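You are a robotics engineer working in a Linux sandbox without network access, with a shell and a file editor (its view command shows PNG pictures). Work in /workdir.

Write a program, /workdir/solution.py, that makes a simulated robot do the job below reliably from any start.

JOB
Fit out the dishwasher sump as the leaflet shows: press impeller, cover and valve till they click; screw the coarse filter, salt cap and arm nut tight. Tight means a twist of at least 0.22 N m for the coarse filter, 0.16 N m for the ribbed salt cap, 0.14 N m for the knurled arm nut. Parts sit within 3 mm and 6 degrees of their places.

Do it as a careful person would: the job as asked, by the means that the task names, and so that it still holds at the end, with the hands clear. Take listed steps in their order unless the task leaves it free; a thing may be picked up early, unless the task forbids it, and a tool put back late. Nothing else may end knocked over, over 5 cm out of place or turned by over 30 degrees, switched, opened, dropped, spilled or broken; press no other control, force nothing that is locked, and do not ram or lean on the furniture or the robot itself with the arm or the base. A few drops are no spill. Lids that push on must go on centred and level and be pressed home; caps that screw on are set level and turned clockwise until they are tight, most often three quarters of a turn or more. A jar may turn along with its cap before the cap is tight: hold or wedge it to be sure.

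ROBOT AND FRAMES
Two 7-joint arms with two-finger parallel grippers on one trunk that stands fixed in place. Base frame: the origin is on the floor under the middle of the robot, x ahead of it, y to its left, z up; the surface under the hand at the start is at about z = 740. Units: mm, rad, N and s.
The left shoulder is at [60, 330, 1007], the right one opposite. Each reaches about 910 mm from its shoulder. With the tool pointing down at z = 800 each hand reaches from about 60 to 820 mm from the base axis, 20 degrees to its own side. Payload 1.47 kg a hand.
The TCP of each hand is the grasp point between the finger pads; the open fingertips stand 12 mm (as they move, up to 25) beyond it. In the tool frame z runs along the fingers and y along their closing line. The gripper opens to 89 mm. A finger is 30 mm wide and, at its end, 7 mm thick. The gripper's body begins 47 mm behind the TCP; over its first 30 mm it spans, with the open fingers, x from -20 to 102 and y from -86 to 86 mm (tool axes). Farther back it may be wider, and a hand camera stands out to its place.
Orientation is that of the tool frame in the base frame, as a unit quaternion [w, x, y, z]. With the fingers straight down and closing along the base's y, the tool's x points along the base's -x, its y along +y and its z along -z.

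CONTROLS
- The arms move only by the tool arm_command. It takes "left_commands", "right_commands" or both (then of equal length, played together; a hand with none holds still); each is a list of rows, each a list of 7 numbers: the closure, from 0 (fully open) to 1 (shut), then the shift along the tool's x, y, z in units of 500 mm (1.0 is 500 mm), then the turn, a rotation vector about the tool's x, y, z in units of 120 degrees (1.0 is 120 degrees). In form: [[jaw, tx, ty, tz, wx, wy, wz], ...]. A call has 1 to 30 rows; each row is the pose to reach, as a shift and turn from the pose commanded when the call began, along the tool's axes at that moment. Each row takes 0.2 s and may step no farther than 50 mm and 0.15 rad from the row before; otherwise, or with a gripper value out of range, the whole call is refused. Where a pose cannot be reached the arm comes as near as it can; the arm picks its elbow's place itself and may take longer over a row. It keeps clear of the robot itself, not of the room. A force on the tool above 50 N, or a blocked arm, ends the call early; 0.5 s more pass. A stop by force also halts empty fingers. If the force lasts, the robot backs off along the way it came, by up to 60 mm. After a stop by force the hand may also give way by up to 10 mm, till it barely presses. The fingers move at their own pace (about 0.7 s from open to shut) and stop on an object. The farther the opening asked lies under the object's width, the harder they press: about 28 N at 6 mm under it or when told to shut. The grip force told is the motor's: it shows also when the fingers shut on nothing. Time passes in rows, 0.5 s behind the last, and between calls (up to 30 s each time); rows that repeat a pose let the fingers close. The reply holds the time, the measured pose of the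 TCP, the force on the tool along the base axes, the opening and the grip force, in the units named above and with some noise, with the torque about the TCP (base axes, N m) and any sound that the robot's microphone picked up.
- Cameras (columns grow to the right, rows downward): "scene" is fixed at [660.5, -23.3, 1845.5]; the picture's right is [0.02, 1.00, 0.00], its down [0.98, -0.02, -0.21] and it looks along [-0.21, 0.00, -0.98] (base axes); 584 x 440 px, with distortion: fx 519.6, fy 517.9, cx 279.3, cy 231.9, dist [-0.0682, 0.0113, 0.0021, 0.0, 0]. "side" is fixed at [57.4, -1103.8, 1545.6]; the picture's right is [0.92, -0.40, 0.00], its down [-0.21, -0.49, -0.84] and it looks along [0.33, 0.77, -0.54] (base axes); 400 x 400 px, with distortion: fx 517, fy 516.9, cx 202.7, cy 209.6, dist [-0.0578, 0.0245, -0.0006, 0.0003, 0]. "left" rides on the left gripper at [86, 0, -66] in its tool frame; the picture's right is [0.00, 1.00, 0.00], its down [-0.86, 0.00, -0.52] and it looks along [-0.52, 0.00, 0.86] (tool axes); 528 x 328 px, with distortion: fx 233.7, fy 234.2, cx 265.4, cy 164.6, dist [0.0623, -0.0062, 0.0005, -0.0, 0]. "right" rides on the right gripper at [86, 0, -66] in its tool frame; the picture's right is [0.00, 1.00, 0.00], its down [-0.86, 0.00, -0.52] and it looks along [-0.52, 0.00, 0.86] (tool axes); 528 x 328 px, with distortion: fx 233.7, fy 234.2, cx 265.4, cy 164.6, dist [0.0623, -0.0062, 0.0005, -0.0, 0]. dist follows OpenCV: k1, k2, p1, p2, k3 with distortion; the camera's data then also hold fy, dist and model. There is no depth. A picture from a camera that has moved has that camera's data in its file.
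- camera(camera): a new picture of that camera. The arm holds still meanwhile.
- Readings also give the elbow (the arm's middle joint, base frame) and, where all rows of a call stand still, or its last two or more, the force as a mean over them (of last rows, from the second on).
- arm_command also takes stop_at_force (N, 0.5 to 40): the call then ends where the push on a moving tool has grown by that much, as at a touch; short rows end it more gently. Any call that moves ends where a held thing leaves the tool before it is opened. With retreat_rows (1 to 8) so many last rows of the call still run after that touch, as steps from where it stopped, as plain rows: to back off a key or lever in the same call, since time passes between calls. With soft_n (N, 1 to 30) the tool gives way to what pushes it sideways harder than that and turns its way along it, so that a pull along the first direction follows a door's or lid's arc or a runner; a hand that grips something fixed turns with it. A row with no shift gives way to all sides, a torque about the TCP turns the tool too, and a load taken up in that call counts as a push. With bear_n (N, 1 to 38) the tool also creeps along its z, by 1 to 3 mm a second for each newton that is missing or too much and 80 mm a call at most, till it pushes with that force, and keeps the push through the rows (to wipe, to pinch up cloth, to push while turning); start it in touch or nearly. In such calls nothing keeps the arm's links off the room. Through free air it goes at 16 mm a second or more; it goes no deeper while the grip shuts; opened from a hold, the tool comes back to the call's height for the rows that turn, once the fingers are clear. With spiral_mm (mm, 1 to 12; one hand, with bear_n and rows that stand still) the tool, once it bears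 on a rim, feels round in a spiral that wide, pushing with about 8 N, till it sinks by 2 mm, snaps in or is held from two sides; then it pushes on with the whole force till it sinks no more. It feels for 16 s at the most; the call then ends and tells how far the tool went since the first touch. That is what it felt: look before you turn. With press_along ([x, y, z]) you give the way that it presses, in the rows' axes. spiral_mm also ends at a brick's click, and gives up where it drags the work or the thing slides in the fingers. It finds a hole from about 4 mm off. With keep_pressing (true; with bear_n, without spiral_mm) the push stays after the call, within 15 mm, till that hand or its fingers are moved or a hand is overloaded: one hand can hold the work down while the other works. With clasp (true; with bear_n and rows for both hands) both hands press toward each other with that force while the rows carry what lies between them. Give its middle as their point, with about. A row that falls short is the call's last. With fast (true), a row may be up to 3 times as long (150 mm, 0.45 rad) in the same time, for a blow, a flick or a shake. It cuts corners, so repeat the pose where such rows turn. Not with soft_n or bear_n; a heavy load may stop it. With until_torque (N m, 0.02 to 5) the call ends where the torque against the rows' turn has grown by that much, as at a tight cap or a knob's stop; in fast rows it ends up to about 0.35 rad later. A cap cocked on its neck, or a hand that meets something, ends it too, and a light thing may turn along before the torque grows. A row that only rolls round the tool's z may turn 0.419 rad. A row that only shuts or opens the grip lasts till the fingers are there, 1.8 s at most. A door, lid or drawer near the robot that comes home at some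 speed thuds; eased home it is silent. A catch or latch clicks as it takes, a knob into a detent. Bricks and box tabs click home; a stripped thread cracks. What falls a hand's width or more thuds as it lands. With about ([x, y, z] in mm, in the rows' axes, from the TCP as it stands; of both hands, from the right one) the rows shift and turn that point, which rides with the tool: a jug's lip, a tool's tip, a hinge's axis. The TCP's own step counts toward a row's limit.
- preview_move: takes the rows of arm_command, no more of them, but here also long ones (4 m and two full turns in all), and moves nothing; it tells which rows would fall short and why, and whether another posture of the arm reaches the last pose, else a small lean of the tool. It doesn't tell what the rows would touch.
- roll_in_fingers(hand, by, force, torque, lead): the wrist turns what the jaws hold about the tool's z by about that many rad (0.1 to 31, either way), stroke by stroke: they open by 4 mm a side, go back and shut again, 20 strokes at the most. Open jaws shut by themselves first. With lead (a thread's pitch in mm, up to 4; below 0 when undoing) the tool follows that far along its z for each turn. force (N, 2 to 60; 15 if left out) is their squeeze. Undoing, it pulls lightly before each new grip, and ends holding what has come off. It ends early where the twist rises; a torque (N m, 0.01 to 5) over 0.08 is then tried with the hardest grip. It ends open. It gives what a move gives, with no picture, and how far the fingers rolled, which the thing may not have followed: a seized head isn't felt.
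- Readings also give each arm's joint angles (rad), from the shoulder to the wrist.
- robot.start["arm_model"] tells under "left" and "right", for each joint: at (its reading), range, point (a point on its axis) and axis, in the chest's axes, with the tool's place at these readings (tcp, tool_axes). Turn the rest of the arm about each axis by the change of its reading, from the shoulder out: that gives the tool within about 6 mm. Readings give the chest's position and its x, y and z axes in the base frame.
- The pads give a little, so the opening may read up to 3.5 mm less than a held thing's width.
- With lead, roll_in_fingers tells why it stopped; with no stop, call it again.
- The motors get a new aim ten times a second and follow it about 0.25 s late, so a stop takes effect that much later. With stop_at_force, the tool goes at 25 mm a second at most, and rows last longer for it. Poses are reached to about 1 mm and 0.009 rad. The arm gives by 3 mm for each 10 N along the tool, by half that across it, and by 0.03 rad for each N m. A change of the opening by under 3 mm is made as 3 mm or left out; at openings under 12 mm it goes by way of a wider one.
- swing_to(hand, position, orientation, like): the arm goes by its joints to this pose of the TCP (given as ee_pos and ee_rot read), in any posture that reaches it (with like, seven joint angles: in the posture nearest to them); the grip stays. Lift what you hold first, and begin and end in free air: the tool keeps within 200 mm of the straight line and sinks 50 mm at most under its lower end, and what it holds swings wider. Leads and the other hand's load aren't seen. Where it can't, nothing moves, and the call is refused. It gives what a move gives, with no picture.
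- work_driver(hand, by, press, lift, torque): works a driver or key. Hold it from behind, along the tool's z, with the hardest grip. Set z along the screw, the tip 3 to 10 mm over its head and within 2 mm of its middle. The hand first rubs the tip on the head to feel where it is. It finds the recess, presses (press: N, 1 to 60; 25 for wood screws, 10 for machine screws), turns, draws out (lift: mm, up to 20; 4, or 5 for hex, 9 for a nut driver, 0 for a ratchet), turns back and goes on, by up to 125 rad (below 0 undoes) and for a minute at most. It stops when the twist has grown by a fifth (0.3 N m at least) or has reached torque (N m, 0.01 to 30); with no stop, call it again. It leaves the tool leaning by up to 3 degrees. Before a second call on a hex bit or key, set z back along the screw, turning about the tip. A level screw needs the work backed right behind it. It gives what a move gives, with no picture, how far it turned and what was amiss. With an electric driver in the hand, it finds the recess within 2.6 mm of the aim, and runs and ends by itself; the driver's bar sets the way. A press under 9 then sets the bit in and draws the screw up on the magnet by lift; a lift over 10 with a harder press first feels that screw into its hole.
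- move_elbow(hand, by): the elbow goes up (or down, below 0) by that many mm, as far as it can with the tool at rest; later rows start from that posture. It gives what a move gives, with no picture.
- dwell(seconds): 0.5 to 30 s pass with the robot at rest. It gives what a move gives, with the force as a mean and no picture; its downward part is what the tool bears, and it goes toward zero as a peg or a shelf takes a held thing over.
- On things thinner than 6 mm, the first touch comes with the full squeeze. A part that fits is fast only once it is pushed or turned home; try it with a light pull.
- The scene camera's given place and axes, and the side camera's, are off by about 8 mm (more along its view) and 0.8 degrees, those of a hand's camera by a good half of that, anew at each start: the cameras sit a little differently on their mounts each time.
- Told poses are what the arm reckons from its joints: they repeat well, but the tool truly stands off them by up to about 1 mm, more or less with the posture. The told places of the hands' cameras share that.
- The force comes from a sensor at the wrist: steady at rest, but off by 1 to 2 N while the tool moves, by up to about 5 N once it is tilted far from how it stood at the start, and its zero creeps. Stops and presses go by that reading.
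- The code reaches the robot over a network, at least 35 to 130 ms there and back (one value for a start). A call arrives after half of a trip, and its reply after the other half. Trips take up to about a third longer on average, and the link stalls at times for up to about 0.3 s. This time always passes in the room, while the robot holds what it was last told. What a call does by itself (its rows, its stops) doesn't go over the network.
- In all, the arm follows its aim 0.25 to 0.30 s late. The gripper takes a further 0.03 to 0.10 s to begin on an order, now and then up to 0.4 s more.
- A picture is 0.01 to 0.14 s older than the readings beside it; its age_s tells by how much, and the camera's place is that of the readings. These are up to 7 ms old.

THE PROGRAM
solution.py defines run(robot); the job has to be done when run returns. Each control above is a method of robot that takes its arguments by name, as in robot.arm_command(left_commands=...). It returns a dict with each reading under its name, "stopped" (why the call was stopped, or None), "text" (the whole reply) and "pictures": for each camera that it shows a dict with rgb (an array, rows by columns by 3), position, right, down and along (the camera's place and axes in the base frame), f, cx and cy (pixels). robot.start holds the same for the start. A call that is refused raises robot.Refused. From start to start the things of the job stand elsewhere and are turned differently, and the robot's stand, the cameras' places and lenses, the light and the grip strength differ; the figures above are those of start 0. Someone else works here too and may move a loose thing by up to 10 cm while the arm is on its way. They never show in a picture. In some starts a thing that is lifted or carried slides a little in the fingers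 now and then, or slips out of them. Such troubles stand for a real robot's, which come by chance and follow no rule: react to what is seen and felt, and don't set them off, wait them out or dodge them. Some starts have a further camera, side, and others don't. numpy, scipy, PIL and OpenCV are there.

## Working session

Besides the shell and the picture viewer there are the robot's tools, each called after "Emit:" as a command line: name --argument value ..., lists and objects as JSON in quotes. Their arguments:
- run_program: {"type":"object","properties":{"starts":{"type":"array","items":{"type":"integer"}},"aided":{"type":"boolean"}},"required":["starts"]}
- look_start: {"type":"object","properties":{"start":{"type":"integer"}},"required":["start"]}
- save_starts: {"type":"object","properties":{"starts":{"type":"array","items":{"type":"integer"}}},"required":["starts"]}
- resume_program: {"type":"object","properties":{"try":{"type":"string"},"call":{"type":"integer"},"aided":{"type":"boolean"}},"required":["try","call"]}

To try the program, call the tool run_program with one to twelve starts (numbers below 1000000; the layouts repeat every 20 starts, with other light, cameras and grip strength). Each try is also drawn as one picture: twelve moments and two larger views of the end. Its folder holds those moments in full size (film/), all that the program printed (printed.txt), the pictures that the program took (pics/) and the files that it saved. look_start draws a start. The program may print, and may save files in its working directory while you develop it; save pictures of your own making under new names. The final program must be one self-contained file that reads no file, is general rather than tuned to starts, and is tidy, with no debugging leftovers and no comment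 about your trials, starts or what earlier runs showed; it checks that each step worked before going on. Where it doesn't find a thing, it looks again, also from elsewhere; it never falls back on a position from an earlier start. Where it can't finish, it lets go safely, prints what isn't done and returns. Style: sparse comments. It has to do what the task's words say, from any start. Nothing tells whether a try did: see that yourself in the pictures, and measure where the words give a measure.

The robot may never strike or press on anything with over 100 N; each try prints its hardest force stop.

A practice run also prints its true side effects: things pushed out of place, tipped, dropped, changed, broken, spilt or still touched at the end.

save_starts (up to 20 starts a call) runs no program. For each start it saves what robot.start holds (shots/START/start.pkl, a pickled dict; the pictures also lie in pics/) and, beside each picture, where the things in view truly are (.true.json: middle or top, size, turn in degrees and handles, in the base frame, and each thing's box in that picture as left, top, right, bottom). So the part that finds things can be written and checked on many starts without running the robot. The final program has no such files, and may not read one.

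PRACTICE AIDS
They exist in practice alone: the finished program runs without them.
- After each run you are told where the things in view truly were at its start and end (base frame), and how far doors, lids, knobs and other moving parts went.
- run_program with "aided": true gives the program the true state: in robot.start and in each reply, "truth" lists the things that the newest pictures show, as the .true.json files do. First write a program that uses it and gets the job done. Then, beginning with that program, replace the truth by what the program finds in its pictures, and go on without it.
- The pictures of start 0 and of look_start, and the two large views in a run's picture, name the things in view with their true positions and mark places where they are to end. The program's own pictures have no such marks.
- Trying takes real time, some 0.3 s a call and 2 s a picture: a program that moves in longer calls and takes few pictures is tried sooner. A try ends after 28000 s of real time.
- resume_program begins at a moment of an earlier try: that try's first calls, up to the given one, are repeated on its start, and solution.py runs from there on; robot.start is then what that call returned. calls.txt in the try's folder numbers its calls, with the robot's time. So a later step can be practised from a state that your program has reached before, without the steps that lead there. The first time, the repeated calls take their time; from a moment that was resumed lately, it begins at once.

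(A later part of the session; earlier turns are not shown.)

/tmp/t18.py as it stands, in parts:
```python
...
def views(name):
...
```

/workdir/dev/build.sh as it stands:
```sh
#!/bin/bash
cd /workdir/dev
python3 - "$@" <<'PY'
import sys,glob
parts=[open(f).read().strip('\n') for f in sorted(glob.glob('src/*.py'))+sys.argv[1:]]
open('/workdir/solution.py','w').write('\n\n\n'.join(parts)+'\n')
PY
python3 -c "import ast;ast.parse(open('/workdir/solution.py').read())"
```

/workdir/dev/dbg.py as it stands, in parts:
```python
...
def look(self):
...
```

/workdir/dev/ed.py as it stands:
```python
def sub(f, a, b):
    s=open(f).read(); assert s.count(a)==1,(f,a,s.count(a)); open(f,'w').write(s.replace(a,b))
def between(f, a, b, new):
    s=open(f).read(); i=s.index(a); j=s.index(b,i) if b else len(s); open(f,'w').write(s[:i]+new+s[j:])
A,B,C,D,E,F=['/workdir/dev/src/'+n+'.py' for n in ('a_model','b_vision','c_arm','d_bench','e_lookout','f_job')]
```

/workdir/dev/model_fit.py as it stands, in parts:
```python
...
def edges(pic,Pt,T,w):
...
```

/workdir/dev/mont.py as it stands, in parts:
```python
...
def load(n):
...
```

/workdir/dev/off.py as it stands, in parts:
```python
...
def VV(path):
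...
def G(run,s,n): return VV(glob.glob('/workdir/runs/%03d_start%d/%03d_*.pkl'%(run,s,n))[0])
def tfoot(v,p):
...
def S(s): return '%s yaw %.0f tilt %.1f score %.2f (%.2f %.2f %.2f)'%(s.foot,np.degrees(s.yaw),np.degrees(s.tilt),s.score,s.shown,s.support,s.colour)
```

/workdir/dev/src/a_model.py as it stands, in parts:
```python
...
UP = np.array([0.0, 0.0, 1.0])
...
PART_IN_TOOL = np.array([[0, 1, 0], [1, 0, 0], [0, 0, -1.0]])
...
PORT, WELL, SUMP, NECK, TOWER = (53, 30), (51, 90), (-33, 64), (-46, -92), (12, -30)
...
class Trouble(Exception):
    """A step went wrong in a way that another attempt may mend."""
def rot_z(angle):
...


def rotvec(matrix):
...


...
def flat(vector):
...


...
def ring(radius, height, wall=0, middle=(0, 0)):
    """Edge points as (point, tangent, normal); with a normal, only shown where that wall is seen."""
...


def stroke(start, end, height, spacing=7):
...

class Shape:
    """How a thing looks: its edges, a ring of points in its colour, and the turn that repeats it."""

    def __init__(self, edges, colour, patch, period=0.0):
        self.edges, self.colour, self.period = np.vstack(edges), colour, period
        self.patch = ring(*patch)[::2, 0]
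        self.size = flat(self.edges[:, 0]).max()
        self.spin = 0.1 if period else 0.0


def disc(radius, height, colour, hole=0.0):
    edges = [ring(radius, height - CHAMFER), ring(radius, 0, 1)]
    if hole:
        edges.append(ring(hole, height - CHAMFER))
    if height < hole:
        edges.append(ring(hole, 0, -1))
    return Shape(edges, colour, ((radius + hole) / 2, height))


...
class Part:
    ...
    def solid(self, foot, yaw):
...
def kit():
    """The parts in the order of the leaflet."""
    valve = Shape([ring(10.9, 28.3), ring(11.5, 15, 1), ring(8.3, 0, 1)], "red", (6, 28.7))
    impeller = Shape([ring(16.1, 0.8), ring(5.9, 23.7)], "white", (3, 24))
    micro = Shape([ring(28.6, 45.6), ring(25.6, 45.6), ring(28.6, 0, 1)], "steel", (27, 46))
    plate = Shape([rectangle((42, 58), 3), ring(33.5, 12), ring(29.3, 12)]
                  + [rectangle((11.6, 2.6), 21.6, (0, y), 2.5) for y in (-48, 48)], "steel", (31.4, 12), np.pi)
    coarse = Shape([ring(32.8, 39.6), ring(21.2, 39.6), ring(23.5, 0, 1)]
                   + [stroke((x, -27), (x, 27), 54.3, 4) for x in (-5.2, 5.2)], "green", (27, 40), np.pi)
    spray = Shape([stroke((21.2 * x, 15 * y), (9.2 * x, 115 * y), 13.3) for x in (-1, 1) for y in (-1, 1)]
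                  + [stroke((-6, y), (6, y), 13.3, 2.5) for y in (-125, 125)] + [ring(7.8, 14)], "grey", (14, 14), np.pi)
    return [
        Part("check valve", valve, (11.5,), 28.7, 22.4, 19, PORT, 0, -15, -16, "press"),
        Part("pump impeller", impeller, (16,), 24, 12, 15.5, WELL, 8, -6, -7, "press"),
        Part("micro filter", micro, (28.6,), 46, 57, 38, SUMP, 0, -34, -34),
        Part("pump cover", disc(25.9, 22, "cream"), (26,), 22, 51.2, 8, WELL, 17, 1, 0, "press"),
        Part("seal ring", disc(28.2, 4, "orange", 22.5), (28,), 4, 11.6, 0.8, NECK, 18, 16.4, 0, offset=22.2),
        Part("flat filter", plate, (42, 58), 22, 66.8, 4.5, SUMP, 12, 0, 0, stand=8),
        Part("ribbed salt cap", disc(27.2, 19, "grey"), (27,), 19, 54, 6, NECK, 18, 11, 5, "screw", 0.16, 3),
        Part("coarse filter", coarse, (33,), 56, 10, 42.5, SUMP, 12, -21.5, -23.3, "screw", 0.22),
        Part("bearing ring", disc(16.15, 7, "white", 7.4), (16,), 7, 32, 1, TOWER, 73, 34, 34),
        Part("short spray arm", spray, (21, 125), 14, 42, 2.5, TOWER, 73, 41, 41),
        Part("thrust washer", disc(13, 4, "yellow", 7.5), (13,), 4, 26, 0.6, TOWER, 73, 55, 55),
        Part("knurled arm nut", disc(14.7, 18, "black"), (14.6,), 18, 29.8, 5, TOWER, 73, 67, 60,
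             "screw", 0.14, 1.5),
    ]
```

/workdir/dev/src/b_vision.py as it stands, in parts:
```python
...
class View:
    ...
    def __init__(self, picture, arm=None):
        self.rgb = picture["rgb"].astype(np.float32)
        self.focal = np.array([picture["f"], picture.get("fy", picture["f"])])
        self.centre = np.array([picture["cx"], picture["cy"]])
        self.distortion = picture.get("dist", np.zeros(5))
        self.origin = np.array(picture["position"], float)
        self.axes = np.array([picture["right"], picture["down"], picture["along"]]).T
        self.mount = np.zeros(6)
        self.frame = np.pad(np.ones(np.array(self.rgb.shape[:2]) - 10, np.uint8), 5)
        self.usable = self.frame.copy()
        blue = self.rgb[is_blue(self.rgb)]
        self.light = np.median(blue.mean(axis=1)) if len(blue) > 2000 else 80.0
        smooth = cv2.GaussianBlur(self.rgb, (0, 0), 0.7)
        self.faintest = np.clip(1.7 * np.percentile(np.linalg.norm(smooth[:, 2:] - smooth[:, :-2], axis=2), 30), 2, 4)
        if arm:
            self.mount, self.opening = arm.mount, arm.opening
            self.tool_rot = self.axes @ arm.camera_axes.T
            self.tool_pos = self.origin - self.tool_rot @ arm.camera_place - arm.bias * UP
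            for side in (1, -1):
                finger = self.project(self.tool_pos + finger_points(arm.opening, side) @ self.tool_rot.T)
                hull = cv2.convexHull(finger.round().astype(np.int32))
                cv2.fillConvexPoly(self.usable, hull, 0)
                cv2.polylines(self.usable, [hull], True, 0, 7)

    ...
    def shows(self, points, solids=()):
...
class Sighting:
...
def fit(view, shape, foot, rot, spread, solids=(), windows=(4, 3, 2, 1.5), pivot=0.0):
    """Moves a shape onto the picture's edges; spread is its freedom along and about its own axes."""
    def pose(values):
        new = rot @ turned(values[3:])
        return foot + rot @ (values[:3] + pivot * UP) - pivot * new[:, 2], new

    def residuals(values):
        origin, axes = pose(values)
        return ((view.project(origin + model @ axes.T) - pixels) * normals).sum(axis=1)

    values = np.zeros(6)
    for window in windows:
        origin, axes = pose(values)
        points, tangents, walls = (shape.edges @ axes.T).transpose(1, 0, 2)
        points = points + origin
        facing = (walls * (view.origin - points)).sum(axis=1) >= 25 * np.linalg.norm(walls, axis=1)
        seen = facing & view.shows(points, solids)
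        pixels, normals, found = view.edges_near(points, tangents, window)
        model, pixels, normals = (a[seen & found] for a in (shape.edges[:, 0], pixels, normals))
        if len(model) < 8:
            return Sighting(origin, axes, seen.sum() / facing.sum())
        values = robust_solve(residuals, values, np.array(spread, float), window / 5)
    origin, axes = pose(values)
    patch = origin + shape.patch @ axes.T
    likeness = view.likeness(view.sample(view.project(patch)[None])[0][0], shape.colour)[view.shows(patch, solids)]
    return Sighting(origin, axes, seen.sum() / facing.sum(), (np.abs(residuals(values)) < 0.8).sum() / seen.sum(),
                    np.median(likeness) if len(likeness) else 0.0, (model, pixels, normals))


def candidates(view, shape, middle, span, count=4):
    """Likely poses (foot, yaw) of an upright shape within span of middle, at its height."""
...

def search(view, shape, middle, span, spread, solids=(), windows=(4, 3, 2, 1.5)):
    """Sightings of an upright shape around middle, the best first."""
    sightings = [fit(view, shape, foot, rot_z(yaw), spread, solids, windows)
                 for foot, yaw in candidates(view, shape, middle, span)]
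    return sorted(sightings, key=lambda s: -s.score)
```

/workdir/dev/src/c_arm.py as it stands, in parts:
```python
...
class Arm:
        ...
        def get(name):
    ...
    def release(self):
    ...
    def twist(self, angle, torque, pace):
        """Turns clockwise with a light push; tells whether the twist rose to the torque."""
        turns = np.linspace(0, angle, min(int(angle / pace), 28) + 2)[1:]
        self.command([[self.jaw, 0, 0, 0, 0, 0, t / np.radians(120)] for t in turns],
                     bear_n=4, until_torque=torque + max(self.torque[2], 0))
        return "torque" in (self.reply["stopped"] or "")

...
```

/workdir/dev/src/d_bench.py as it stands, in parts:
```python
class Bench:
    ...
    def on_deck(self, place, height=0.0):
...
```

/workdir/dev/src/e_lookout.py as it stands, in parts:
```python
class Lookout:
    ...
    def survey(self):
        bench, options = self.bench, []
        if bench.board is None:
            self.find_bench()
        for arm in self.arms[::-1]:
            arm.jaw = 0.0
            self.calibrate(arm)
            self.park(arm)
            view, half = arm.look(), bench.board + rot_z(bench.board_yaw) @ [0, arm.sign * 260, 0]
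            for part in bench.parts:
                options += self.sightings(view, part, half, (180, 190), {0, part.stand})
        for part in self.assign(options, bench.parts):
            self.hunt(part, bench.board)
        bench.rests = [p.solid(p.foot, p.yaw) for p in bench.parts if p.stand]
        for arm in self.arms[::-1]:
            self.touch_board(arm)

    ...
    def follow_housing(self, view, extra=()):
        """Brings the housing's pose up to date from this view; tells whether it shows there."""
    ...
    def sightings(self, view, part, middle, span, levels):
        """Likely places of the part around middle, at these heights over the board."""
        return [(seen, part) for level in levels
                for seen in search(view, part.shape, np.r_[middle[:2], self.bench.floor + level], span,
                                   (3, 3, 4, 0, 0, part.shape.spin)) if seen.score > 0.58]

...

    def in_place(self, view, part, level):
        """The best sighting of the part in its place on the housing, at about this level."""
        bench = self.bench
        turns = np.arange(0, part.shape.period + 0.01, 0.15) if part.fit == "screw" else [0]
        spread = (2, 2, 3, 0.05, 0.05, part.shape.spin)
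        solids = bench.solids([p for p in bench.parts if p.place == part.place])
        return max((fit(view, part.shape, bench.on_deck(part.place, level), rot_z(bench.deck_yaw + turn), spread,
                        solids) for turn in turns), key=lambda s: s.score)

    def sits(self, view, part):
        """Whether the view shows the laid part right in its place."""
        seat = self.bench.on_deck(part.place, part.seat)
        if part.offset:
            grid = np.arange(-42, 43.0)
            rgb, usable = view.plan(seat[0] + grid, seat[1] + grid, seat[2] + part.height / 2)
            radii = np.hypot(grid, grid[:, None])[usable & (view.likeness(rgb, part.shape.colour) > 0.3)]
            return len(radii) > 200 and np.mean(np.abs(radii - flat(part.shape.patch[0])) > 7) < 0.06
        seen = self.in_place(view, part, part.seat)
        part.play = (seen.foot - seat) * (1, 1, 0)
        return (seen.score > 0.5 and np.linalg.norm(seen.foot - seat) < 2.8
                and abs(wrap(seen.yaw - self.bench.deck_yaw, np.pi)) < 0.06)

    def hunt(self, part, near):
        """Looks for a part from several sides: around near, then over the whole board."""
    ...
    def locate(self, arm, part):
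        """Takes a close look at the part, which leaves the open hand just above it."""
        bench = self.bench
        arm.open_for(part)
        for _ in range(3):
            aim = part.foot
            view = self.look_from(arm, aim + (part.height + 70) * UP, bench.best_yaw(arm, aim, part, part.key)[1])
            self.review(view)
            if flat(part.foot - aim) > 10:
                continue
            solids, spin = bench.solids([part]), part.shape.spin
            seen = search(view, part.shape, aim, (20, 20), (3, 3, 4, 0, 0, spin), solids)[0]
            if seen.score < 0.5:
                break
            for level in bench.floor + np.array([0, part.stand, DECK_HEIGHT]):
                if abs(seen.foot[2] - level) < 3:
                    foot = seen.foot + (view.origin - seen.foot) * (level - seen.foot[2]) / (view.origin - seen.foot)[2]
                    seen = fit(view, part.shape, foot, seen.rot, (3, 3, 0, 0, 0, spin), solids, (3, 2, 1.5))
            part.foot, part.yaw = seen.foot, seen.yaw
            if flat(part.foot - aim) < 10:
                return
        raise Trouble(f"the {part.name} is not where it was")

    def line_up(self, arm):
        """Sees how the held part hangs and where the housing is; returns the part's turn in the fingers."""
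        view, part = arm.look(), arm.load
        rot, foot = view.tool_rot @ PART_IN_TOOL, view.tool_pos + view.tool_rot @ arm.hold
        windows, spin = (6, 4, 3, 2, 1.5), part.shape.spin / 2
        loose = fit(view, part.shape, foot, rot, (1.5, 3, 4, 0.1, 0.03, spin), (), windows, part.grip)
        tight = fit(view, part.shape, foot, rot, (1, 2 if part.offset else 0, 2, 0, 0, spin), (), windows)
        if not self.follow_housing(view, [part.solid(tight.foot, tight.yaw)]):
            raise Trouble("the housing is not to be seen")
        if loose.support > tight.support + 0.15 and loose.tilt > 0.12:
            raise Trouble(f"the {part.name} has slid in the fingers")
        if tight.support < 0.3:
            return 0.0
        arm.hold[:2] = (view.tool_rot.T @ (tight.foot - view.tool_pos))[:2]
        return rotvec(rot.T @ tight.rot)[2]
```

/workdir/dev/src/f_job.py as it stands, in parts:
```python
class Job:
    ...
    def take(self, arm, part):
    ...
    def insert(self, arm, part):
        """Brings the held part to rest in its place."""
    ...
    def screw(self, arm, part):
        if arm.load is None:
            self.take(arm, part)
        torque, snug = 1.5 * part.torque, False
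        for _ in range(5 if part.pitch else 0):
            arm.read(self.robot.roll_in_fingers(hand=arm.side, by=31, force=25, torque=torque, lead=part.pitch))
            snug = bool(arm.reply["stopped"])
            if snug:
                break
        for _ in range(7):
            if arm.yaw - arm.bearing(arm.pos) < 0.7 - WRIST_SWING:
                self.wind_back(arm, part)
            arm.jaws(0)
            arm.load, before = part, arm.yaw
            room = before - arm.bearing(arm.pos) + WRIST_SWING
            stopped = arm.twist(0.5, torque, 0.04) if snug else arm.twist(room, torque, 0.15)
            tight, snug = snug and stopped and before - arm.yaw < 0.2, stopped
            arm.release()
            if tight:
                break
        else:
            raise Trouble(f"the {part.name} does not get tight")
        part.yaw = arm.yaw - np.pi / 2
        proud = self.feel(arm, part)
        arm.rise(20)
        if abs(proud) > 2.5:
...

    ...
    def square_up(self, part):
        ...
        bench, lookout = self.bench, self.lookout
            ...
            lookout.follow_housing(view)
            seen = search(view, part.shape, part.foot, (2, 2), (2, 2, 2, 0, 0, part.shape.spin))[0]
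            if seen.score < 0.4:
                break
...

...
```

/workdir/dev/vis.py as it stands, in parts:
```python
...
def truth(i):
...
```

View /tmp/c05.png

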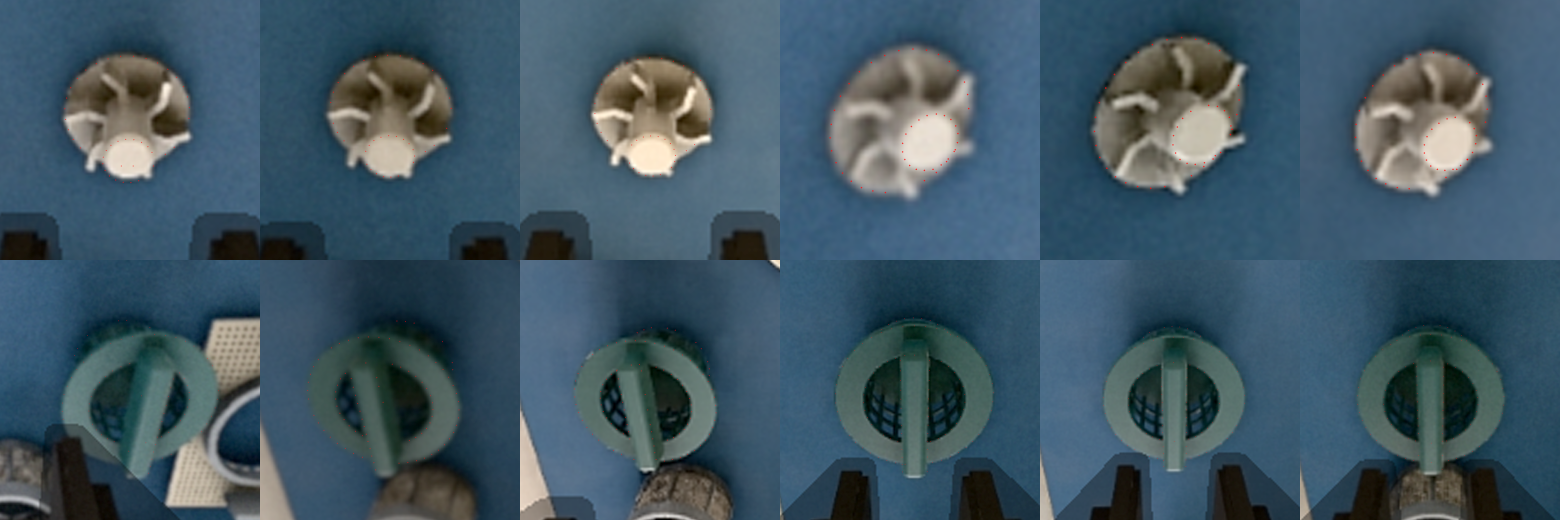

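```bash
cd /workdir/dev; python3 - <<'E'
from ed import *
between(A,'class Shape:','def disc(','''class Shape:
    """How a thing looks: its edges, a ring of points in its colour, the turn that repeats it,
    and the prisms (half sizes, bottom, top) with which it hides its own edges."""

    def __init__(self, edges, colour, patch, period=0.0, bulk=()):
        self.edges, self.colour, self.period, self.bulk = np.vstack(edges), colour, period, bulk
        self.patch = ring(*patch)[::2, 0]
        self.size = flat(self.edges[:, 0]).max()
        self.spin = 0.1 if period else 0.0


''')
sub(A,'ring(5.9, 23.7)], "white", (3, 24))','ring(5.9, 23.7)], "white", (3, 24), bulk=[((6,), 0, 24)])')
sub(A,'''"green", (27, 40), np.pi)''','''"green", (27, 40), np.pi,
                   [((3.5, 28), 40, 56), ((31,), 37, 40)])''')
sub(B,'''        seen = facing & view.shows(points, solids)
''','''        own = [(origin + top * UP, Sighting(origin, axes).yaw, half, origin[2] + low) for half, low, top in shape.bulk]
        seen = facing & view.shows(points, [*solids, *own])
''')
E
python3 /tmp/t18.py | sed 's/np.float64//g; s/np.float32//g'
cat > /tmp/t19.py <<'E'
import sys; sys.path.insert(0,'/tmp')
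from t18 import *
p=kit()[7]; VS=views(p.name)+[G(14,42,14),G(14,42,15)]
def mk(q): return Shape([ring(q[0],q[1]),ring(q[2],q[3]),ring(q[4],q[5],1)]+[stroke((x,-25),(x,25),q[7],4) for x in(-q[6],q[6])],'green',(27,40),np.pi,p.shape.bulk)
def sc(q): 
    sh=mk(q); return np.array([fit(v,sh,tfoot(v,p),np.eye(3),(3,3,1,0,0,.1),windows=(3,2,1.5)).support for v in VS])
q=np.array([32.8,39.6,21.2,39.6,23.5,0,5.2,54.3]); best=sc(q).mean(); print(best)
for st in (1,.5,.3):
  for k in range(8):
    for d in (st,-st):
      while True:
        r=q.copy(); r[k]+=d*(1 if k%2 else .6); s=sc(r).mean()
        if s>best+.001: q,best=r,s
        else: break
  print(q,best)
print(np.sort(sc(q)))
E
python3 /tmp/t19.py
```

```text
[((0.87), 0.87), ((0.74), 0.74), ((0.83), 0.83), ((0.74), 0.74), ((0.76), 0.76), ((0.7), 0.7), ((0.83), 0.83), ((0.83), 0.83), ((0.81), 0.81), ((0.74), 0.74), ((0.87), 0.87), ((0.74), 0.76), ((0.77), 0.77), ((0.83), 0.83), ((0.87), 0.87), ((0.7), 0.7), ((0.85), 0.85), ((0.7), 0.7), ((0.85), 0.85), ((0.87), 0.85), ((0.83), 0.91), ((0.72), 0.72), ((0.87), 0.85), ((0.74), 0.76), ((0.83), 0.81), ((0.74), 0.74), ((0.85), 0.85), ((0.61), 0.63), ((0.87), 0.87), ((0.78), 0.78), ((0.85), 0.85), ((0.72), 0.72)]
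[((0.69), 0.69), ((0.81), 0.81), ((0.67), 0.67), ((0.86), 0.86), ((0.64), 0.62), ((0.86), 0.86), ((0.67), 0.67), ((0.86), 0.86), ((0.69), 0.69), ((0.86), 0.86), ((0.65), 0.65), ((0.58), 0.6), ((0.65), 0.68), ((0.78), 0.78), ((0.72), 0.69), ((0.88), 0.88), ((0.68), 0.71), ((0.85), 0.85), ((0.66), 0.65), ((0.82), 0.82), ((0.73), 0.69), ((0.84), 0.84), ((0.71), 0.71), ((0.86), 0.87), ((0.6), 0.6), ((0.75), 0.75), ((0.72), 0.69), ((0.86), 0.86), ((0.72), 0.73), ((0.77), 0.77), ((0.67), 0.65), ((0.86), 0.86)]
0.7708641903587207
[32.8 38.6 21.2 38.6 22.9  0.   4.  55.3] 0.7983406076162132
[33.1 38.6 21.2 39.1 23.2  0.5  4.  55.3] 0.8105203621491275
[33.1 38.6 21.2 39.1 23.2  0.5  4.  55.3] 0.8105203621491275
[0.72 0.73 0.74 0.74 0.75 0.76 0.76 0.78 0.78 0.79 0.79 0.79 0.8  0.8  0.8  0.81 0.81 0.81 0.81 0.82 0.82 0.82 0.83 0.84 0.85 0.85 0.85 0.86 0.86 0.87 0.87 0.87 0.88 0.9 ]
```

```bash
cd /workdir/dev; python3 - <<'E'
from ed import *
between(A,'    coarse = Shape(','    spray = ','''    coarse = Shape([ring(33, 38.8), ring(21.2, 39.1), ring(23.2, 0.5, 1)]
                   + [stroke((x, -25), (x, 25), 55.3, 4) for x in (-4.2, 4.2)], "green", (27, 40), np.pi,
                   [((3.5, 28), 40, 56), ((31,), 37, 40)])
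''')
E
cat > /tmp/t20.py <<'E'
import sys; sys.path.insert(0,'/workdir/dev')
from off import *
R={}
for f in sorted(glob.glob('/workdir/runs/01[4-9]_*/*.pkl')):
    p=pickle.load(open(f,'rb'))
    if not p['load']: continue
    v=VV(f); part=[q for q in v.bench.parts if q.name==p['load']][0]
    hold=p['hold'].copy(); hold[1]=part.offset
    rot, foot = v.tool_rot @ PART_IN_TOOL, v.tool_pos + v.tool_rot @ hold
    w,spin=(6,4,3,2,1.5),part.shape.spin/2; oy=2 if part.offset else 0
    t=v.truth.get(part.name); tz=foot[2]-t['foot_top_z'][0]
    o=[tz]
    for dz in (0,5):
        f0=foot+dz*UP
        h0=fit(v,part.shape,f0,rot,(1,oy,0.7,0,0,spin),(),w); h1=max((fit(v,part.shape,f0-k*UP,rot,(0.7,oy,5,0,0,spin),(),w) for k in (0,5)),key=lambda s:s.support)
        o+=[h0.support,(v.tool_rot.T@(h0.foot-foot))[0],h1.support,(v.tool_rot.T@(h1.foot-foot))[0],(foot-h1.foot)[2]]
    l=fit(v,part.shape,foot,rot,(1.5,3,4,.1,.03,spin),(),w,part.grip); o+=[l.support,np.degrees(l.tilt),(v.tool_rot.T@(l.foot-foot))[1]]
    R.setdefault(part.name,[]).append(o)
np.set_printoptions(precision=1,formatter={'float':lambda x:'%5.2f'%x if 0<x<1 else '%5.1f'%x})
print('true | h0 sup x | h1 sup x z || slid5: h0 sup x | h1 sup x z || loose sup tilt y')
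for n,r in R.items(): print(n); print(np.array(r))
E
python3 /tmp/t20.py
```

```text
true | h0 sup x | h1 sup x z || slid5: h0 sup x | h1 sup x z || loose sup tilt y
check valve
[[ 0.27  0.33  0.00  0.33  0.00  -0.4   0.0  -0.0  0.36  -0.0  -1.2  0.56   3.3  0.78]
 [ 0.11  0.26  -0.0  0.24  -0.0  -0.7  0.34  0.02  0.36  0.02  -2.6  0.58  0.59  -0.9]
 [ 0.22  0.41  -0.0  0.44  -0.0  0.29  0.17  -0.0  0.44  -0.0  0.29  0.62   0.0  0.40]
 [ -0.6  0.36  0.00  0.49  -0.0  -2.4  0.12  0.01  0.59  0.01  -2.3  0.71   2.9  0.21]]
pump impeller
[[ -0.2  0.34  0.00  0.41  -0.0   1.0   0.0  -0.0  0.54  -0.0  -2.1  0.62   7.5  0.62]
 [ 0.76  0.52  0.00  0.57  0.00   1.2  0.19  -0.0  0.57  0.00   1.2  0.57  0.75  0.68]
 [ 0.11  0.41  0.00  0.41  0.00   1.1   0.0  0.03  0.50  0.03  -1.1  0.63   1.1  -1.0]
 [ 0.96  0.70  -0.0  0.70  -0.0   1.2   0.0  0.02  0.70  -0.0   1.2  0.70  0.67  0.46]
 [ -0.2  0.71  0.00  0.68  0.00  -0.2  0.42  0.01  0.68  0.00  -0.2  0.73  0.59  0.62]]
micro filter
[[ 0.68  0.53  0.00  0.53  0.00  -0.3  0.22  0.02  0.53  0.00  -0.3  0.75  0.44  0.28]
 [ 0.25  0.75  -0.0  0.75  -0.0  -0.6  0.24  0.00  0.75  -0.0  -0.6  0.72   0.0  0.68]
 [ 0.39  0.69  0.00  0.72  0.00  0.73  0.24  0.01  0.72  0.00  0.73  0.81  0.60  0.58]
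 [ -0.2  0.75  0.00  0.69  0.00  -1.2  0.42  0.01  0.69  0.00  -1.2  0.86  0.82  0.33]]
pump cover
[[ 0.94  0.71  -0.0  0.69  -0.0  -0.2  0.17  0.02  0.69  -0.0  -0.2  0.78  0.57  0.53]
 [ -0.2  0.47  -0.0  0.46  -0.0  -1.9  0.27  0.00  0.46  -0.0  -1.9  0.72   0.0  -0.9]
 [ 0.90  0.80  0.00  0.65  0.00   1.2  0.22  -0.0  0.65  0.00   1.2  0.88  0.51  0.67]
 [ -0.3  0.68  0.00  0.70  0.00  -0.6  0.31  -0.0  0.70  0.00  -0.6  0.72  0.72  0.61]]
seal ring
[[ -0.1  0.78  -1.4  0.79  -1.4  -0.4  0.51   1.0  0.79  -1.4  -0.4  0.58   3.8  -0.2]
 [ 0.38  0.71  -1.3  0.70  -1.1  -1.0  0.45  0.72  0.70  -1.1  -1.0  0.45   3.2  -0.5]
 [ 0.91  0.85  -0.6  0.85  -0.7  0.07  0.41   1.4  0.85  -0.7  0.07  0.85  0.64  0.14]
 [ 0.52  0.76  -0.6  0.76  -0.5  -0.3  0.40   1.9  0.76  -0.5  -0.4  0.76   0.0  0.03]]
flat filter
[[ 0.69  0.45  0.00  0.46  0.00  0.76  0.19  -0.0  0.46  0.00  0.76  0.58  0.45  0.77]
 [ 0.71  0.51  -0.0  0.50  -0.0  -0.4  0.26  -0.0  0.50  -0.0  -0.4  0.60  0.47  0.76]
 [ 0.73  0.56  -0.0  0.56  -0.0  0.01  0.30  -0.0  0.56  -0.0  0.01  0.54  0.32  0.40]
 [ 0.81  0.50  -0.0  0.48  -0.0  -1.5  0.38  0.03  0.48  -0.0  -1.5  0.57  0.38  0.59]]
ribbed salt cap
[[ -0.2  0.47  0.00  0.40  0.00  -1.7  0.44  -0.0  0.44  -0.0  -3.2  0.69   1.2  -0.4]
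 [ 0.34  0.28  0.00  0.23  0.00  -1.6  0.44  0.01  0.40  0.01  -4.5  0.76  0.21  -1.0]
 [ 0.12  0.33  0.00  0.34  0.00  -1.2  0.20  0.01  0.40  0.01  -3.1  0.67   0.0  -0.3]
 [ 0.34  0.58  0.00  0.60  0.00  -0.2  0.13  -0.0  0.60  0.00  -0.2  0.67   1.4  -0.0]]
coarse filter
[[  1.2  0.54  -0.0  0.51  -0.0  -1.0  0.38  -0.0  0.51  -0.0  -1.0  0.67   1.1   1.2]
 [ 0.85  0.66  -0.0  0.71  -0.0  -0.6  0.43  0.02  0.68  0.02  -0.7  0.67  0.61  0.42]
 [ 0.65  0.75  -0.0  0.70  0.04  -0.6  0.42  -0.0  0.68  -0.0  -0.7  0.77   0.0  0.42]
 [ -0.1  0.54  0.00  0.62  0.00  -3.0  0.69  -0.0  0.67  -0.0  -3.4  0.66   2.8   1.3]]
bearing ring
[[ 0.17  0.58  -0.0  0.58  -0.0  -2.0  0.42  0.01  0.58  -0.0  -2.0  0.80   1.0  -0.4]
 [ -0.2  0.48  -0.0  0.46  -0.0  -1.5  0.24  -0.0  0.46  -0.0  -1.5  0.57   0.0  -0.7]
 [ 0.24  0.50  -0.0  0.50  -0.0  -1.1  0.21  0.00  0.50  -0.0  -1.1  0.71  0.65  -0.2]
 [ 0.09  0.62  0.00  0.62  0.00  -0.3  0.18  -0.0  0.62  0.00  -0.3  0.61   1.2  -0.5]]
short spray arm
[[ 0.71  0.60  -0.0  0.65  0.01  -0.3  0.37  -0.0  0.58  -0.0  -1.1  0.75  0.95  -0.4]
 [ 0.88  0.61  0.00  0.68  0.00  -1.2  0.47  0.03  0.68  0.00  -1.2  0.75  0.69  -0.4]
 [ -0.0  0.76  0.00  0.76  0.00  -0.5  0.36  -0.0  0.80  -0.0  -0.5  0.82   0.0  -0.8]
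 [  7.3  0.38  0.00  0.74  -0.0   6.0  0.30  -0.0  0.74  -0.0   6.0  0.63   1.3  -0.2]
 [  7.0  0.38  -0.0  0.73  0.01   6.0  0.20  -0.0  0.73  0.00   5.9  0.73  0.66  -0.5]
 [  7.0  0.33  -0.0  0.78  0.00   6.0  0.22  0.01  0.78  0.00   6.0  0.83   0.0  -0.4]
 [ -0.9  0.80  -0.0  0.85  -0.0  -0.7  0.28  0.02  0.85  0.02  -0.7  0.87  0.42  -0.4]
 [ 0.62  0.85  0.00  0.84  0.00  0.31  0.36  -0.0  0.84  -0.0  0.29  0.84   0.0  -0.4]]
thrust washer
[[ -0.2  0.65  -0.0  0.65  -0.0  -0.8  0.31  0.03  0.65  -0.0  -0.8  0.63  0.93  -0.4]
 [ 0.51  0.54  -0.0  0.56  -0.0  -0.2  0.38  -0.0  0.56  -0.0  -0.2  0.55   1.1  -1.1]
 [ 0.38  0.58  -0.0  0.56  -0.0  0.38  0.37  -0.0  0.56  -0.0  0.38  0.62  0.91  -0.5]
 [ 0.35  0.56  -0.0  0.56  -0.0  0.38  0.39  -0.0  0.56  -0.0  0.38  0.60   1.1  -0.5]]
knurled arm nut
[[ -0.4  0.59  -0.0  0.58  -0.0  -0.6  0.30  -0.0  0.58  -0.0  -0.6  0.76   3.0  -0.4]
 [ -0.0  0.38  -0.0  0.41  -0.0  -0.4  0.09  0.01  0.41  -0.0  -0.4  0.65   2.3  -1.0]
 [ -0.2  0.59  -0.0  0.55  0.01  -0.4  0.18  -0.0  0.55  -0.0  -1.0  0.79   2.8  -0.5]
 [ -0.0  0.53  -0.0  0.56  -0.0  0.42  0.06  0.03  0.52  0.00  0.25  0.71   3.0  -0.5]]
```

```bash
cd /workdir/dev; python3 - <<'E'
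from ed import *
sub(A,'"grey", (14, 14), np.pi)','"grey", (18, 14), np.pi)')
between(E,'    def in_place(','    def sits(','''    def in_place(self, view, part, level):
        """The best sighting of the part in its place on the housing, at about this level."""
        bench, shape = self.bench, part.shape
        foot, spread = bench.on_deck(part.place, level), (2, 2, 3, 0.05, 0.05, shape.spin)
        solids = bench.solids(bench.parts[:bench.parts.index(part) + 1] if part.place == SUMP else [part])
        return max((fit(view, shape, foot, rot_z(bench.deck_yaw + turn), spread, solids)
                    for turn in np.arange(0, shape.period + 0.01, 6 / shape.size)), key=lambda s: s.score)

''')
sub(E,'if seen.score > 0.58]','if seen.score > 0.5]')
sub(E,'''            seen = search(view, part.shape, aim, (20, 20), (3, 3, 4, 0, 0, spin), solids)[0]
''','''            seen = search(view, part.shape, aim, (20, 20), (3, 3, 4, 0, 0, spin), solids, known=[(aim, part.yaw)])[0]
''')
between(E,'    def line_up(',None,'''    def line_up(self, arm):
        """Sees how the held part hangs and where the housing is; returns the part's turn in the fingers."""
        view, part = arm.look(), arm.load
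        rot, foot = view.tool_rot @ PART_IN_TOOL, view.tool_pos + view.tool_rot @ arm.hold
        windows, spin = (6, 4, 3, 2, 1.5), part.shape.spin / 2
        loose = fit(view, part.shape, foot, rot, (1.5, 3, 4, 0.1, 0.03, spin), (), windows, part.grip)
        tight, slid = (fit(view, part.shape, foot - drop * UP, rot, (1, 2 if part.offset else 0, 3, 0, 0, spin), (), windows)
                       for drop in (0, 6))
        tight = slid if slid.support > tight.support + 0.1 else tight
        if not self.follow_housing(view, [part.solid(tight.foot, tight.yaw)]):
            raise Trouble("the housing is not to be seen")
        if loose.support > max(tight.support + 0.15, 0.65) and loose.tilt > 0.15:
            raise Trouble(f"the {part.name} has tipped in the fingers")
        if tight.support < 0.3:
            return 0.0
        hold = view.tool_rot.T @ (tight.foot - view.tool_pos)
        arm.hold = hold if hold[2] > arm.hold[2] + 2.5 else np.r_[hold[:2], arm.hold[2]]
        return rotvec(rot.T @ tight.rot)[2]
''')
between(B,'def search(',None,'''def search(view, shape, middle, span, spread, solids=(), windows=(4, 3, 2, 1.5), known=()):
    """Sightings of an upright shape around middle and at known poses, the best first."""
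    sightings = [fit(view, shape, foot, rot_z(yaw), spread, solids, windows)
                 for foot, yaw in [*candidates(view, shape, middle, span), *known]]
    return sorted(sightings, key=lambda s: -s.score)
''')
sub(F,'''            seen = search(view, part.shape, part.foot, (2, 2), (2, 2, 2, 0, 0, part.shape.spin))[0]
''','''            seen = lookout.in_place(view, part, part.seat)
''')
E
cat > /tmp/t21.py <<'E'
import sys; sys.path.insert(0,'/workdir/dev')
from off import *
for s in (42,44,49,57):
    v=VV(sorted(glob.glob('/workdir/runs/014_start%d/*.pkl'%s))[-1]); v.lo.follow_housing(v)
    for p in v.bench.parts:
        t=time.time(); q=v.lo.in_place(v,p,p.seat); q.foot=q.foot-v.bench.on_deck(p.place,p.seat)
        if p.name[0] in 'sf' and p.shape.period or s==44: print(s,p.name,S(q),'%.1fs'%(time.time()-t))
E
python3 /tmp/t21.py; cd ../runs; for s in 42 44 49 57; do grep -h -B1 "< sits" 014_start$s/log.txt | grep in_place | sed 's/  */ /g; s/< in_place//' | cut -c1-130; done
```

```text
42 flat filter [-0.8  -0.4  -0.58] yaw -0 tilt 0.3 score 0.00 (0.28 0.71 0.00) 0.6s
42 short spray arm [ 0.42  0.23 -0.77] yaw -1 tilt 0.3 score 0.76 (0.66 0.76 0.86) 1.0s
44 check valve [-0.17  0.25  0.09] yaw -0 tilt 2.4 score 0.75 (0.71 0.78 0.60) 0.0s
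44 pump impeller [0. 0. 0.] yaw -0 tilt 0.0 score 0.00 (0.00 0.00 0.00) 0.0s
44 micro filter [0. 0. 0.] yaw -0 tilt 0.0 score 0.00 (0.00 0.00 0.00) 0.0s
44 pump cover [-0.13  0.06 -0.06] yaw -0 tilt 1.0 score 0.76 (0.65 0.76 0.89) 0.0s
44 seal ring [0. 0. 0.] yaw -0 tilt 0.0 score 0.00 (0.00 0.00 0.00) 0.0s
44 flat filter [-0.74  0.03 -1.13] yaw 0 tilt 0.1 score 0.00 (0.29 0.67 0.00) 0.5s
44 ribbed salt cap [-0.64  0.36 -2.14] yaw -0 tilt 1.8 score 0.90 (1.00 0.90 0.95) 0.0s
44 coarse filter [-0.47 -0.79  0.42] yaw 19 tilt 1.0 score 0.74 (0.58 0.74 0.74) 0.3s
44 bearing ring [0. 0. 0.] yaw -0 tilt 0.0 score 0.00 (0.00 0.00 0.00) 0.0s
44 short spray arm [ 0.46 -0.6  -0.11] yaw 0 tilt 0.4 score 0.81 (0.63 0.81 0.97) 1.0s
44 thrust washer [0. 0. 0.] yaw -0 tilt 0.0 score 0.00 (0.00 0.00 0.00) 0.0s
44 knurled arm nut [-0.2  -0.38 -0.1 ] yaw -0 tilt 2.7 score 0.79 (1.00 0.79 0.84) 0.0s
49 flat filter [ 0.16  0.93 -1.35] yaw -1 tilt 0.7 score 0.00 (0.29 0.68 0.00) 0.6s
49 short spray arm [-0.59 -0.18 -0.47] yaw -2 tilt 0.0 score 0.80 (0.66 0.80 0.92) 1.1s
57 flat filter [ 0.34 -0.76  0.44] yaw -1 tilt 0.4 score 0.00 (0.30 0.72 0.00) 0.6s
57 short spray arm [-0.64  0.34 -0.93] yaw -1 tilt 0.3 score 0.75 (0.68 0.75 0.92) 1.1s
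 430  micro filter@[-33.6 63.7 -34. ] 18 -34 -> seen [-33.6 62.1 -35.1] score 0.82 (0.87 0.82 0.97) tilt 0.7 yaw 0.6 
 540  flat filter@[-33.5 63.8 0. ] 0 0 -> seen [-33.8 63.3 -0.3] score 0.57 (1.00 0.57 0.97) tilt 0.6 yaw 0.2 
 726  bearing ring@[ 11.8 -30.1 34. ] -184 34 -> seen [ 12.6 -28.8 33.4] score 0.89 (0.50 0.89 0.93) tilt 3.3 yaw -0.4 
 772  short spray arm@[ 11.8 -30.1 41. ] -0 41 -> seen [ 12.5 -30.3 40.7] score 0.77 (0.65 0.77 0.92) tilt 0.4 yaw -0.4 
 800  thrust washer@[ 11.8 -30.1 55. ] 11 55 -> seen [ 12.4 -29.9 55.8] score 0.86 (0.74 0.86 0.81) tilt 0.6 yaw -0.3 
 251  micro filter@[-33.1 64. -34. ] 10 -34 -> seen [-33.6 64.4 -34.2] score 0.93 (0.87 0.93 0.94) tilt 0.1 yaw 0.1 
 390  flat filter@[-33. 64. 0.] -0 0 -> seen [-33.5 63.6 -0.1] score 0.73 (1.00 0.73 0.94) tilt 0.3 yaw 0.2 
 571  bearing ring@[ 12. -30. 34.] -177 34 -> seen [ 11.5 -29.9 33.5] score 0.78 (0.50 0.78 0.99) tilt 2.8 yaw 0.1 
 602  short spray arm@[ 12. -30. 41.] 0 41 -> seen [ 12.8 -30.5 41.2] score 0.86 (0.80 0.86 0.94) tilt 0.8 yaw -0.0 
 633  thrust washer@[ 12.1 -30. 55. ] -13 55 -> seen [ 12.2 -30.9 55.8] score 0.74 (0.71 0.74 0.85) tilt 1.0 yaw 0.1 
 158  micro filter@[-32.8 64.1 -34. ] -125 -34 -> seen [-32.2 64.8 -33.8] score 0.96 (0.88 0.96 0.94) tilt 0.3 yaw -0.2 
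 267  flat filter@[-32.6 64.2 0. ] -1 0 -> seen [-32.7 63.8 -0.6] score 0.74 (1.00 0.74 0.95) tilt 0.9 yaw 0.1 
 453  bearing ring@[ 11.9 -30. 34. ] -177 34 -> seen [ 11.8 -30. 33.4] score 0.86 (0.50 0.86 0.94) tilt 3.3 yaw -0.2 
 529  short spray arm 41 -> seen [ 12.3 -30.4 40.6] score 0.00 (0.26 0.00 0.00) tilt 0.2 yaw -0.2 
 541  short spray arm 41 -> seen [ 12.3 -30. 41.8] score 0.00 (0.26 0.00 0.00) tilt 0.6 yaw -1.0 
 575  short spray arm@[ 11.9 -30. 41. ] -0 41 -> seen [ 12.4 -30.6 40.1] score 0.91 (0.68 0.91 0.89) tilt 0.2 yaw -0.1 
 610  thrust washer@[ 12. -30. 55.] 3 55 -> seen [ 11.5 -30.3 55.2] score 0.86 (0.76 0.86 0.82) tilt 0.6 yaw -0.1 
 185  micro filter@[-33.8 63.6 -34. ] -48 -34 -> seen [-34.6 64.5 -34.1] score 0.96 (0.87 0.96 0.97) tilt 0.3 yaw 0.7 
 291  flat filter@[-33.8 63.6 0. ] 0 0 -> seen [-34. 63.7 -0.2] score 0.71 (1.00 0.71 0.97) tilt 0.2 yaw 0.5 
 464  bearing ring@[ 11.6 -30.1 34. ] -184 34 -> seen [ 11.5 -30. 33.5] score 0.86 (0.51 0.86 0.98) tilt 2.7 yaw -0.7 
 495  short spray arm@[ 11.6 -30.1 41. ] -0 41 -> seen [ 11.1 -30.5 40.4] score 0.85 (0.69 0.85 0.93) tilt 0.4 yaw -0.9 
 520  thrust washer@[ 11.6 -30.1 55. ] 10 55 -> seen [ 12.2 -30.2 55. ] score 0.84 (0.74 0.84 0.90) tilt 0.2 yaw -0.7 
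```

```bash
cd /workdir/runs; c(){ sed 's/  */ /g; s/\[ /[/g; s/ \]/]/g; s/; the commanded pose is now the measured one//; s/(right hand)//; s/(left hand)//' | cut -c1-250; }; for n in "ribbed" "coarse" "knurled"; do awk "/> install $n/{f=1} /< install $n/{f=0} f" 014_start44/log.txt | awk '/< insert/{f=1} f' | grep -v "< release\|< lower" | c; done; grep -h "< nudge\|< hook" 014_start4[24]/log.txt | c | cut -c1-80
```

```text
 419 < insert r [-45.9 -92.1 39.4] yaw -1.35 F [-1.7 0.2 6.2] Tz 0.00 w 54.0/28 ribbed salt cap@[-45.3 -92.3 5.] -167 -> 
 478 ! r [-45.5 -91.3 33.5] yaw -0.29 F [0. -0.1 0.1] Tz 0.02 w 67.2/0 ['fingers rolled: 12.078', 'strokes: 7', 'stopped: the twist at the wrist rose to the torque asked for']
 481 ! r [-45.5 -91.3 33.5] yaw -0.32 F [-0.2 0.6 0.5] Tz -0.25 w 54.0/28 ['stopped in row 3 : the torque grew by the amount asked']
 481 < twist r [-45.5 -91.3 33.5] yaw -0.32 F [-0.2 0.6 0.5] Tz -0.25 w 54.0/28 0.50 0.24 0.04 -> True 
 488 < feel r [-45.6 -92. 48.1] yaw -0.30 F [-2.9 -0.7 6.3] Tz 0.02 w 0.0/23 ribbed salt cap@[-45.3 -92.3 5.] -108 -> -0.20 
 491 < screw r [-45.9 -90.9 68.6] yaw -0.30 F [0.1 -0.1 0.1] Tz 0.01 w 0.0/21 ribbed salt cap@[-45.3 -92.3 5.] -108 -> 
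 514 < insert l [-32.6 63.3 46.1] yaw 1.84 F [-2. 0.8 5.6] Tz 0.02 w 10.1/28 coarse filter@[-32.8 64.1 -23.3] 15 -> 
 520 ! l [-32.8 63.5 44.3] yaw -1.23 F [0.1 -1.5 0.4] Tz 0.15 w 10.1/28 ['stopped in row 20 : the torque grew by the amount asked']
 520 < twist l [-32.8 63.5 44.3] yaw -1.23 F [0.1 -1.5 0.4] Tz 0.15 w 10.1/28 4.90 0.33 0.15 -> True 
 524 ! l [-32.8 63.3 43.2] yaw -1.26 F [0.3 -0.3 0.] Tz -0.34 w 10.1/27 ['stopped in row 3 : the torque grew by the amount asked']
 524 < twist l [-32.8 63.3 43.2] yaw -1.26 F [0.3 -0.3 0.] Tz -0.34 w 10.1/27 0.50 0.33 0.04 -> True 
 532 < feel l [-33. 63.5 57.1] yaw -1.13 F [-3.5 2. 7.2] Tz 0.03 w 0.0/22 coarse filter@[-32.8 64.1 -23.3] -162 -> 0.10 
 534 < screw l [-33. 63.8 76.9] yaw -1.13 F [-0.1 -0.4 -0.3] Tz 0.00 w 0.0/22 coarse filter@[-32.8 64.1 -23.3] -162 -> 
 655 < insert r [11.5 -30.9 96.7] yaw 1.35 F [0.4 0.6 0.7] Tz 0.01 w 30.0/28 knurled arm nut@[12.1 -30. 60.] -13 -> 
 721 ! r [11.8 -29.3 92.9] yaw -2.85 F [-0.1 0.1 0.] Tz 0.01 w 44.9/0 ['fingers rolled: 19.897', 'strokes: 7']
 785 ! r [11.6 -29.6 90.3] yaw -2.68 F [-0.3 0. 0.1] Tz 0.01 w 44.9/0 ['fingers rolled: 15.533', 'strokes: 6']
 810 ! r [11.7 -29.1 89.3] yaw -0.74 F [-0.3 0.1 0.2] Tz 0.02 w 44.9/0 ['fingers rolled: 1.902', 'strokes: 3', 'stopped: the twist at the wrist rose to the torque asked for']
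 812 ! r [11.7 -29.1 89.3] yaw -0.76 F [-0.3 0.4 0.4] Tz -0.22 w 30.0/28 ['stopped in row 3 : the torque grew by the amount asked']
 812 < twist r [11.7 -29.1 89.3] yaw -0.76 F [-0.3 0.4 0.4] Tz -0.22 w 30.0/28 0.50 0.21 0.04 -> True 
 820 < feel r [12.1 -30.3 102.4] yaw -0.75 F [-3.1 -0.8 6.2] Tz 0.03 w 0.0/22 knurled arm nut@[12.1 -30. 60.] -133 -> 0.10 
 822 < screw r [11.9 -30.4 121.8] yaw -0.75 F [-0.5 0.1 0.1] Tz 0.02 w 0.0/22 knurled arm nut@[12.1 -30. 60.] -133 -> 
 493 < nudge r [-27.5 -95.5 46.6] yaw -1.70 F [-2.2 1.7 0.] Tz 0.02 w 10.8/28 [1
 498 < nudge r [-27. -95.3 43.7] yaw -1.70 F [-0.4 0.3 2.4] Tz 0.01 w 10.8/28 [-
 501 < nudge r [-26.2 -94.7 43.9] yaw -1.70 F [-2.8 0.5 1.3] Tz 0.03 w 10.8/28 [
 503 < nudge r [-26.3 -94.8 43.9] yaw -1.70 F [-1.4 1.2 3.5] Tz 0.02 w 10.8/28 [
 504 < hook r [-25.9 -95.1 44.4] yaw -1.70 F [0.6 0.1 1.4] Tz 0.02 w 19.6/0 seal
 344 < nudge r [-44.2 -71.3 45.6] yaw -0.04 F [-1.1 -2.1 0.] Tz 0.02 w 10.8/28 [
 349 < nudge r [-44.4 -71.3 43.9] yaw -0.04 F [-1.5 0.2 4.7] Tz -0.01 w 10.8/28 
 352 < nudge r [-44.5 -71.3 43.9] yaw -0.04 F [0.9 -2.9 2.5] Tz 0.06 w 10.8/28 [
 354 < nudge r [-44.4 -71.3 43.9] yaw -0.04 F [-1.7 -2.3 5.] Tz 0.01 w 10.8/28 [
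 355 < hook r [-44.7 -71.6 44.5] yaw -0.04 F [-0.1 0.2 1.7] Tz 0.01 w 19.7/0 sea
```

```bash
cd /workdir/dev; grep -oh "heard[^']*" ../runs/014*/log.txt | sort | uniq -c; python3 - <<'E'
from ed import *
sub(C,'''        turns = np.linspace(0, angle, min(int(angle / pace), 28) + 2)[1:]
''','''        turns = np.arange(pace, angle + pace, pace)[:30]
''')
sub(F,'arm.twist(room, torque, 0.15)','arm.twist(room, torque, 0.09)')
sub(F,'''        if arm.load is None:
            self.take(arm, part)
        torque''','''        if arm.load and arm.hold[2] > part.depth + 2.5:
            arm.release()
        if arm.load is None:
            self.take(arm, part)
        torque''')
sub(E,'''            self.hunt(part, bench.board)
        bench.rests = [p.solid(p.foot, p.yaw) for p in bench.parts if p.stand]
''','''            part.lost_at = bench.board
            with suppress(Trouble):
                self.hunt(part, bench.board)
        bench.rests = [p.solid(p.foot, p.yaw) for p in bench.parts if p.stand and p.foot is not None]
''')
sub(E,'''        return (seen.score > 0.5 and np.linalg.norm(seen.foot - seat) < 2.8
''','''        return (seen.score > 0.45 and np.linalg.norm(seen.foot - seat) < 2.8 and seen.tilt * min(part.half) < 1.5
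''')
sub(E,'''            if seen.score < 0.5:
                break
''','''            if seen.score < 0.48:
                break
''')
E
./build.sh dbg.py
```

```text
     12 heard: snap
```

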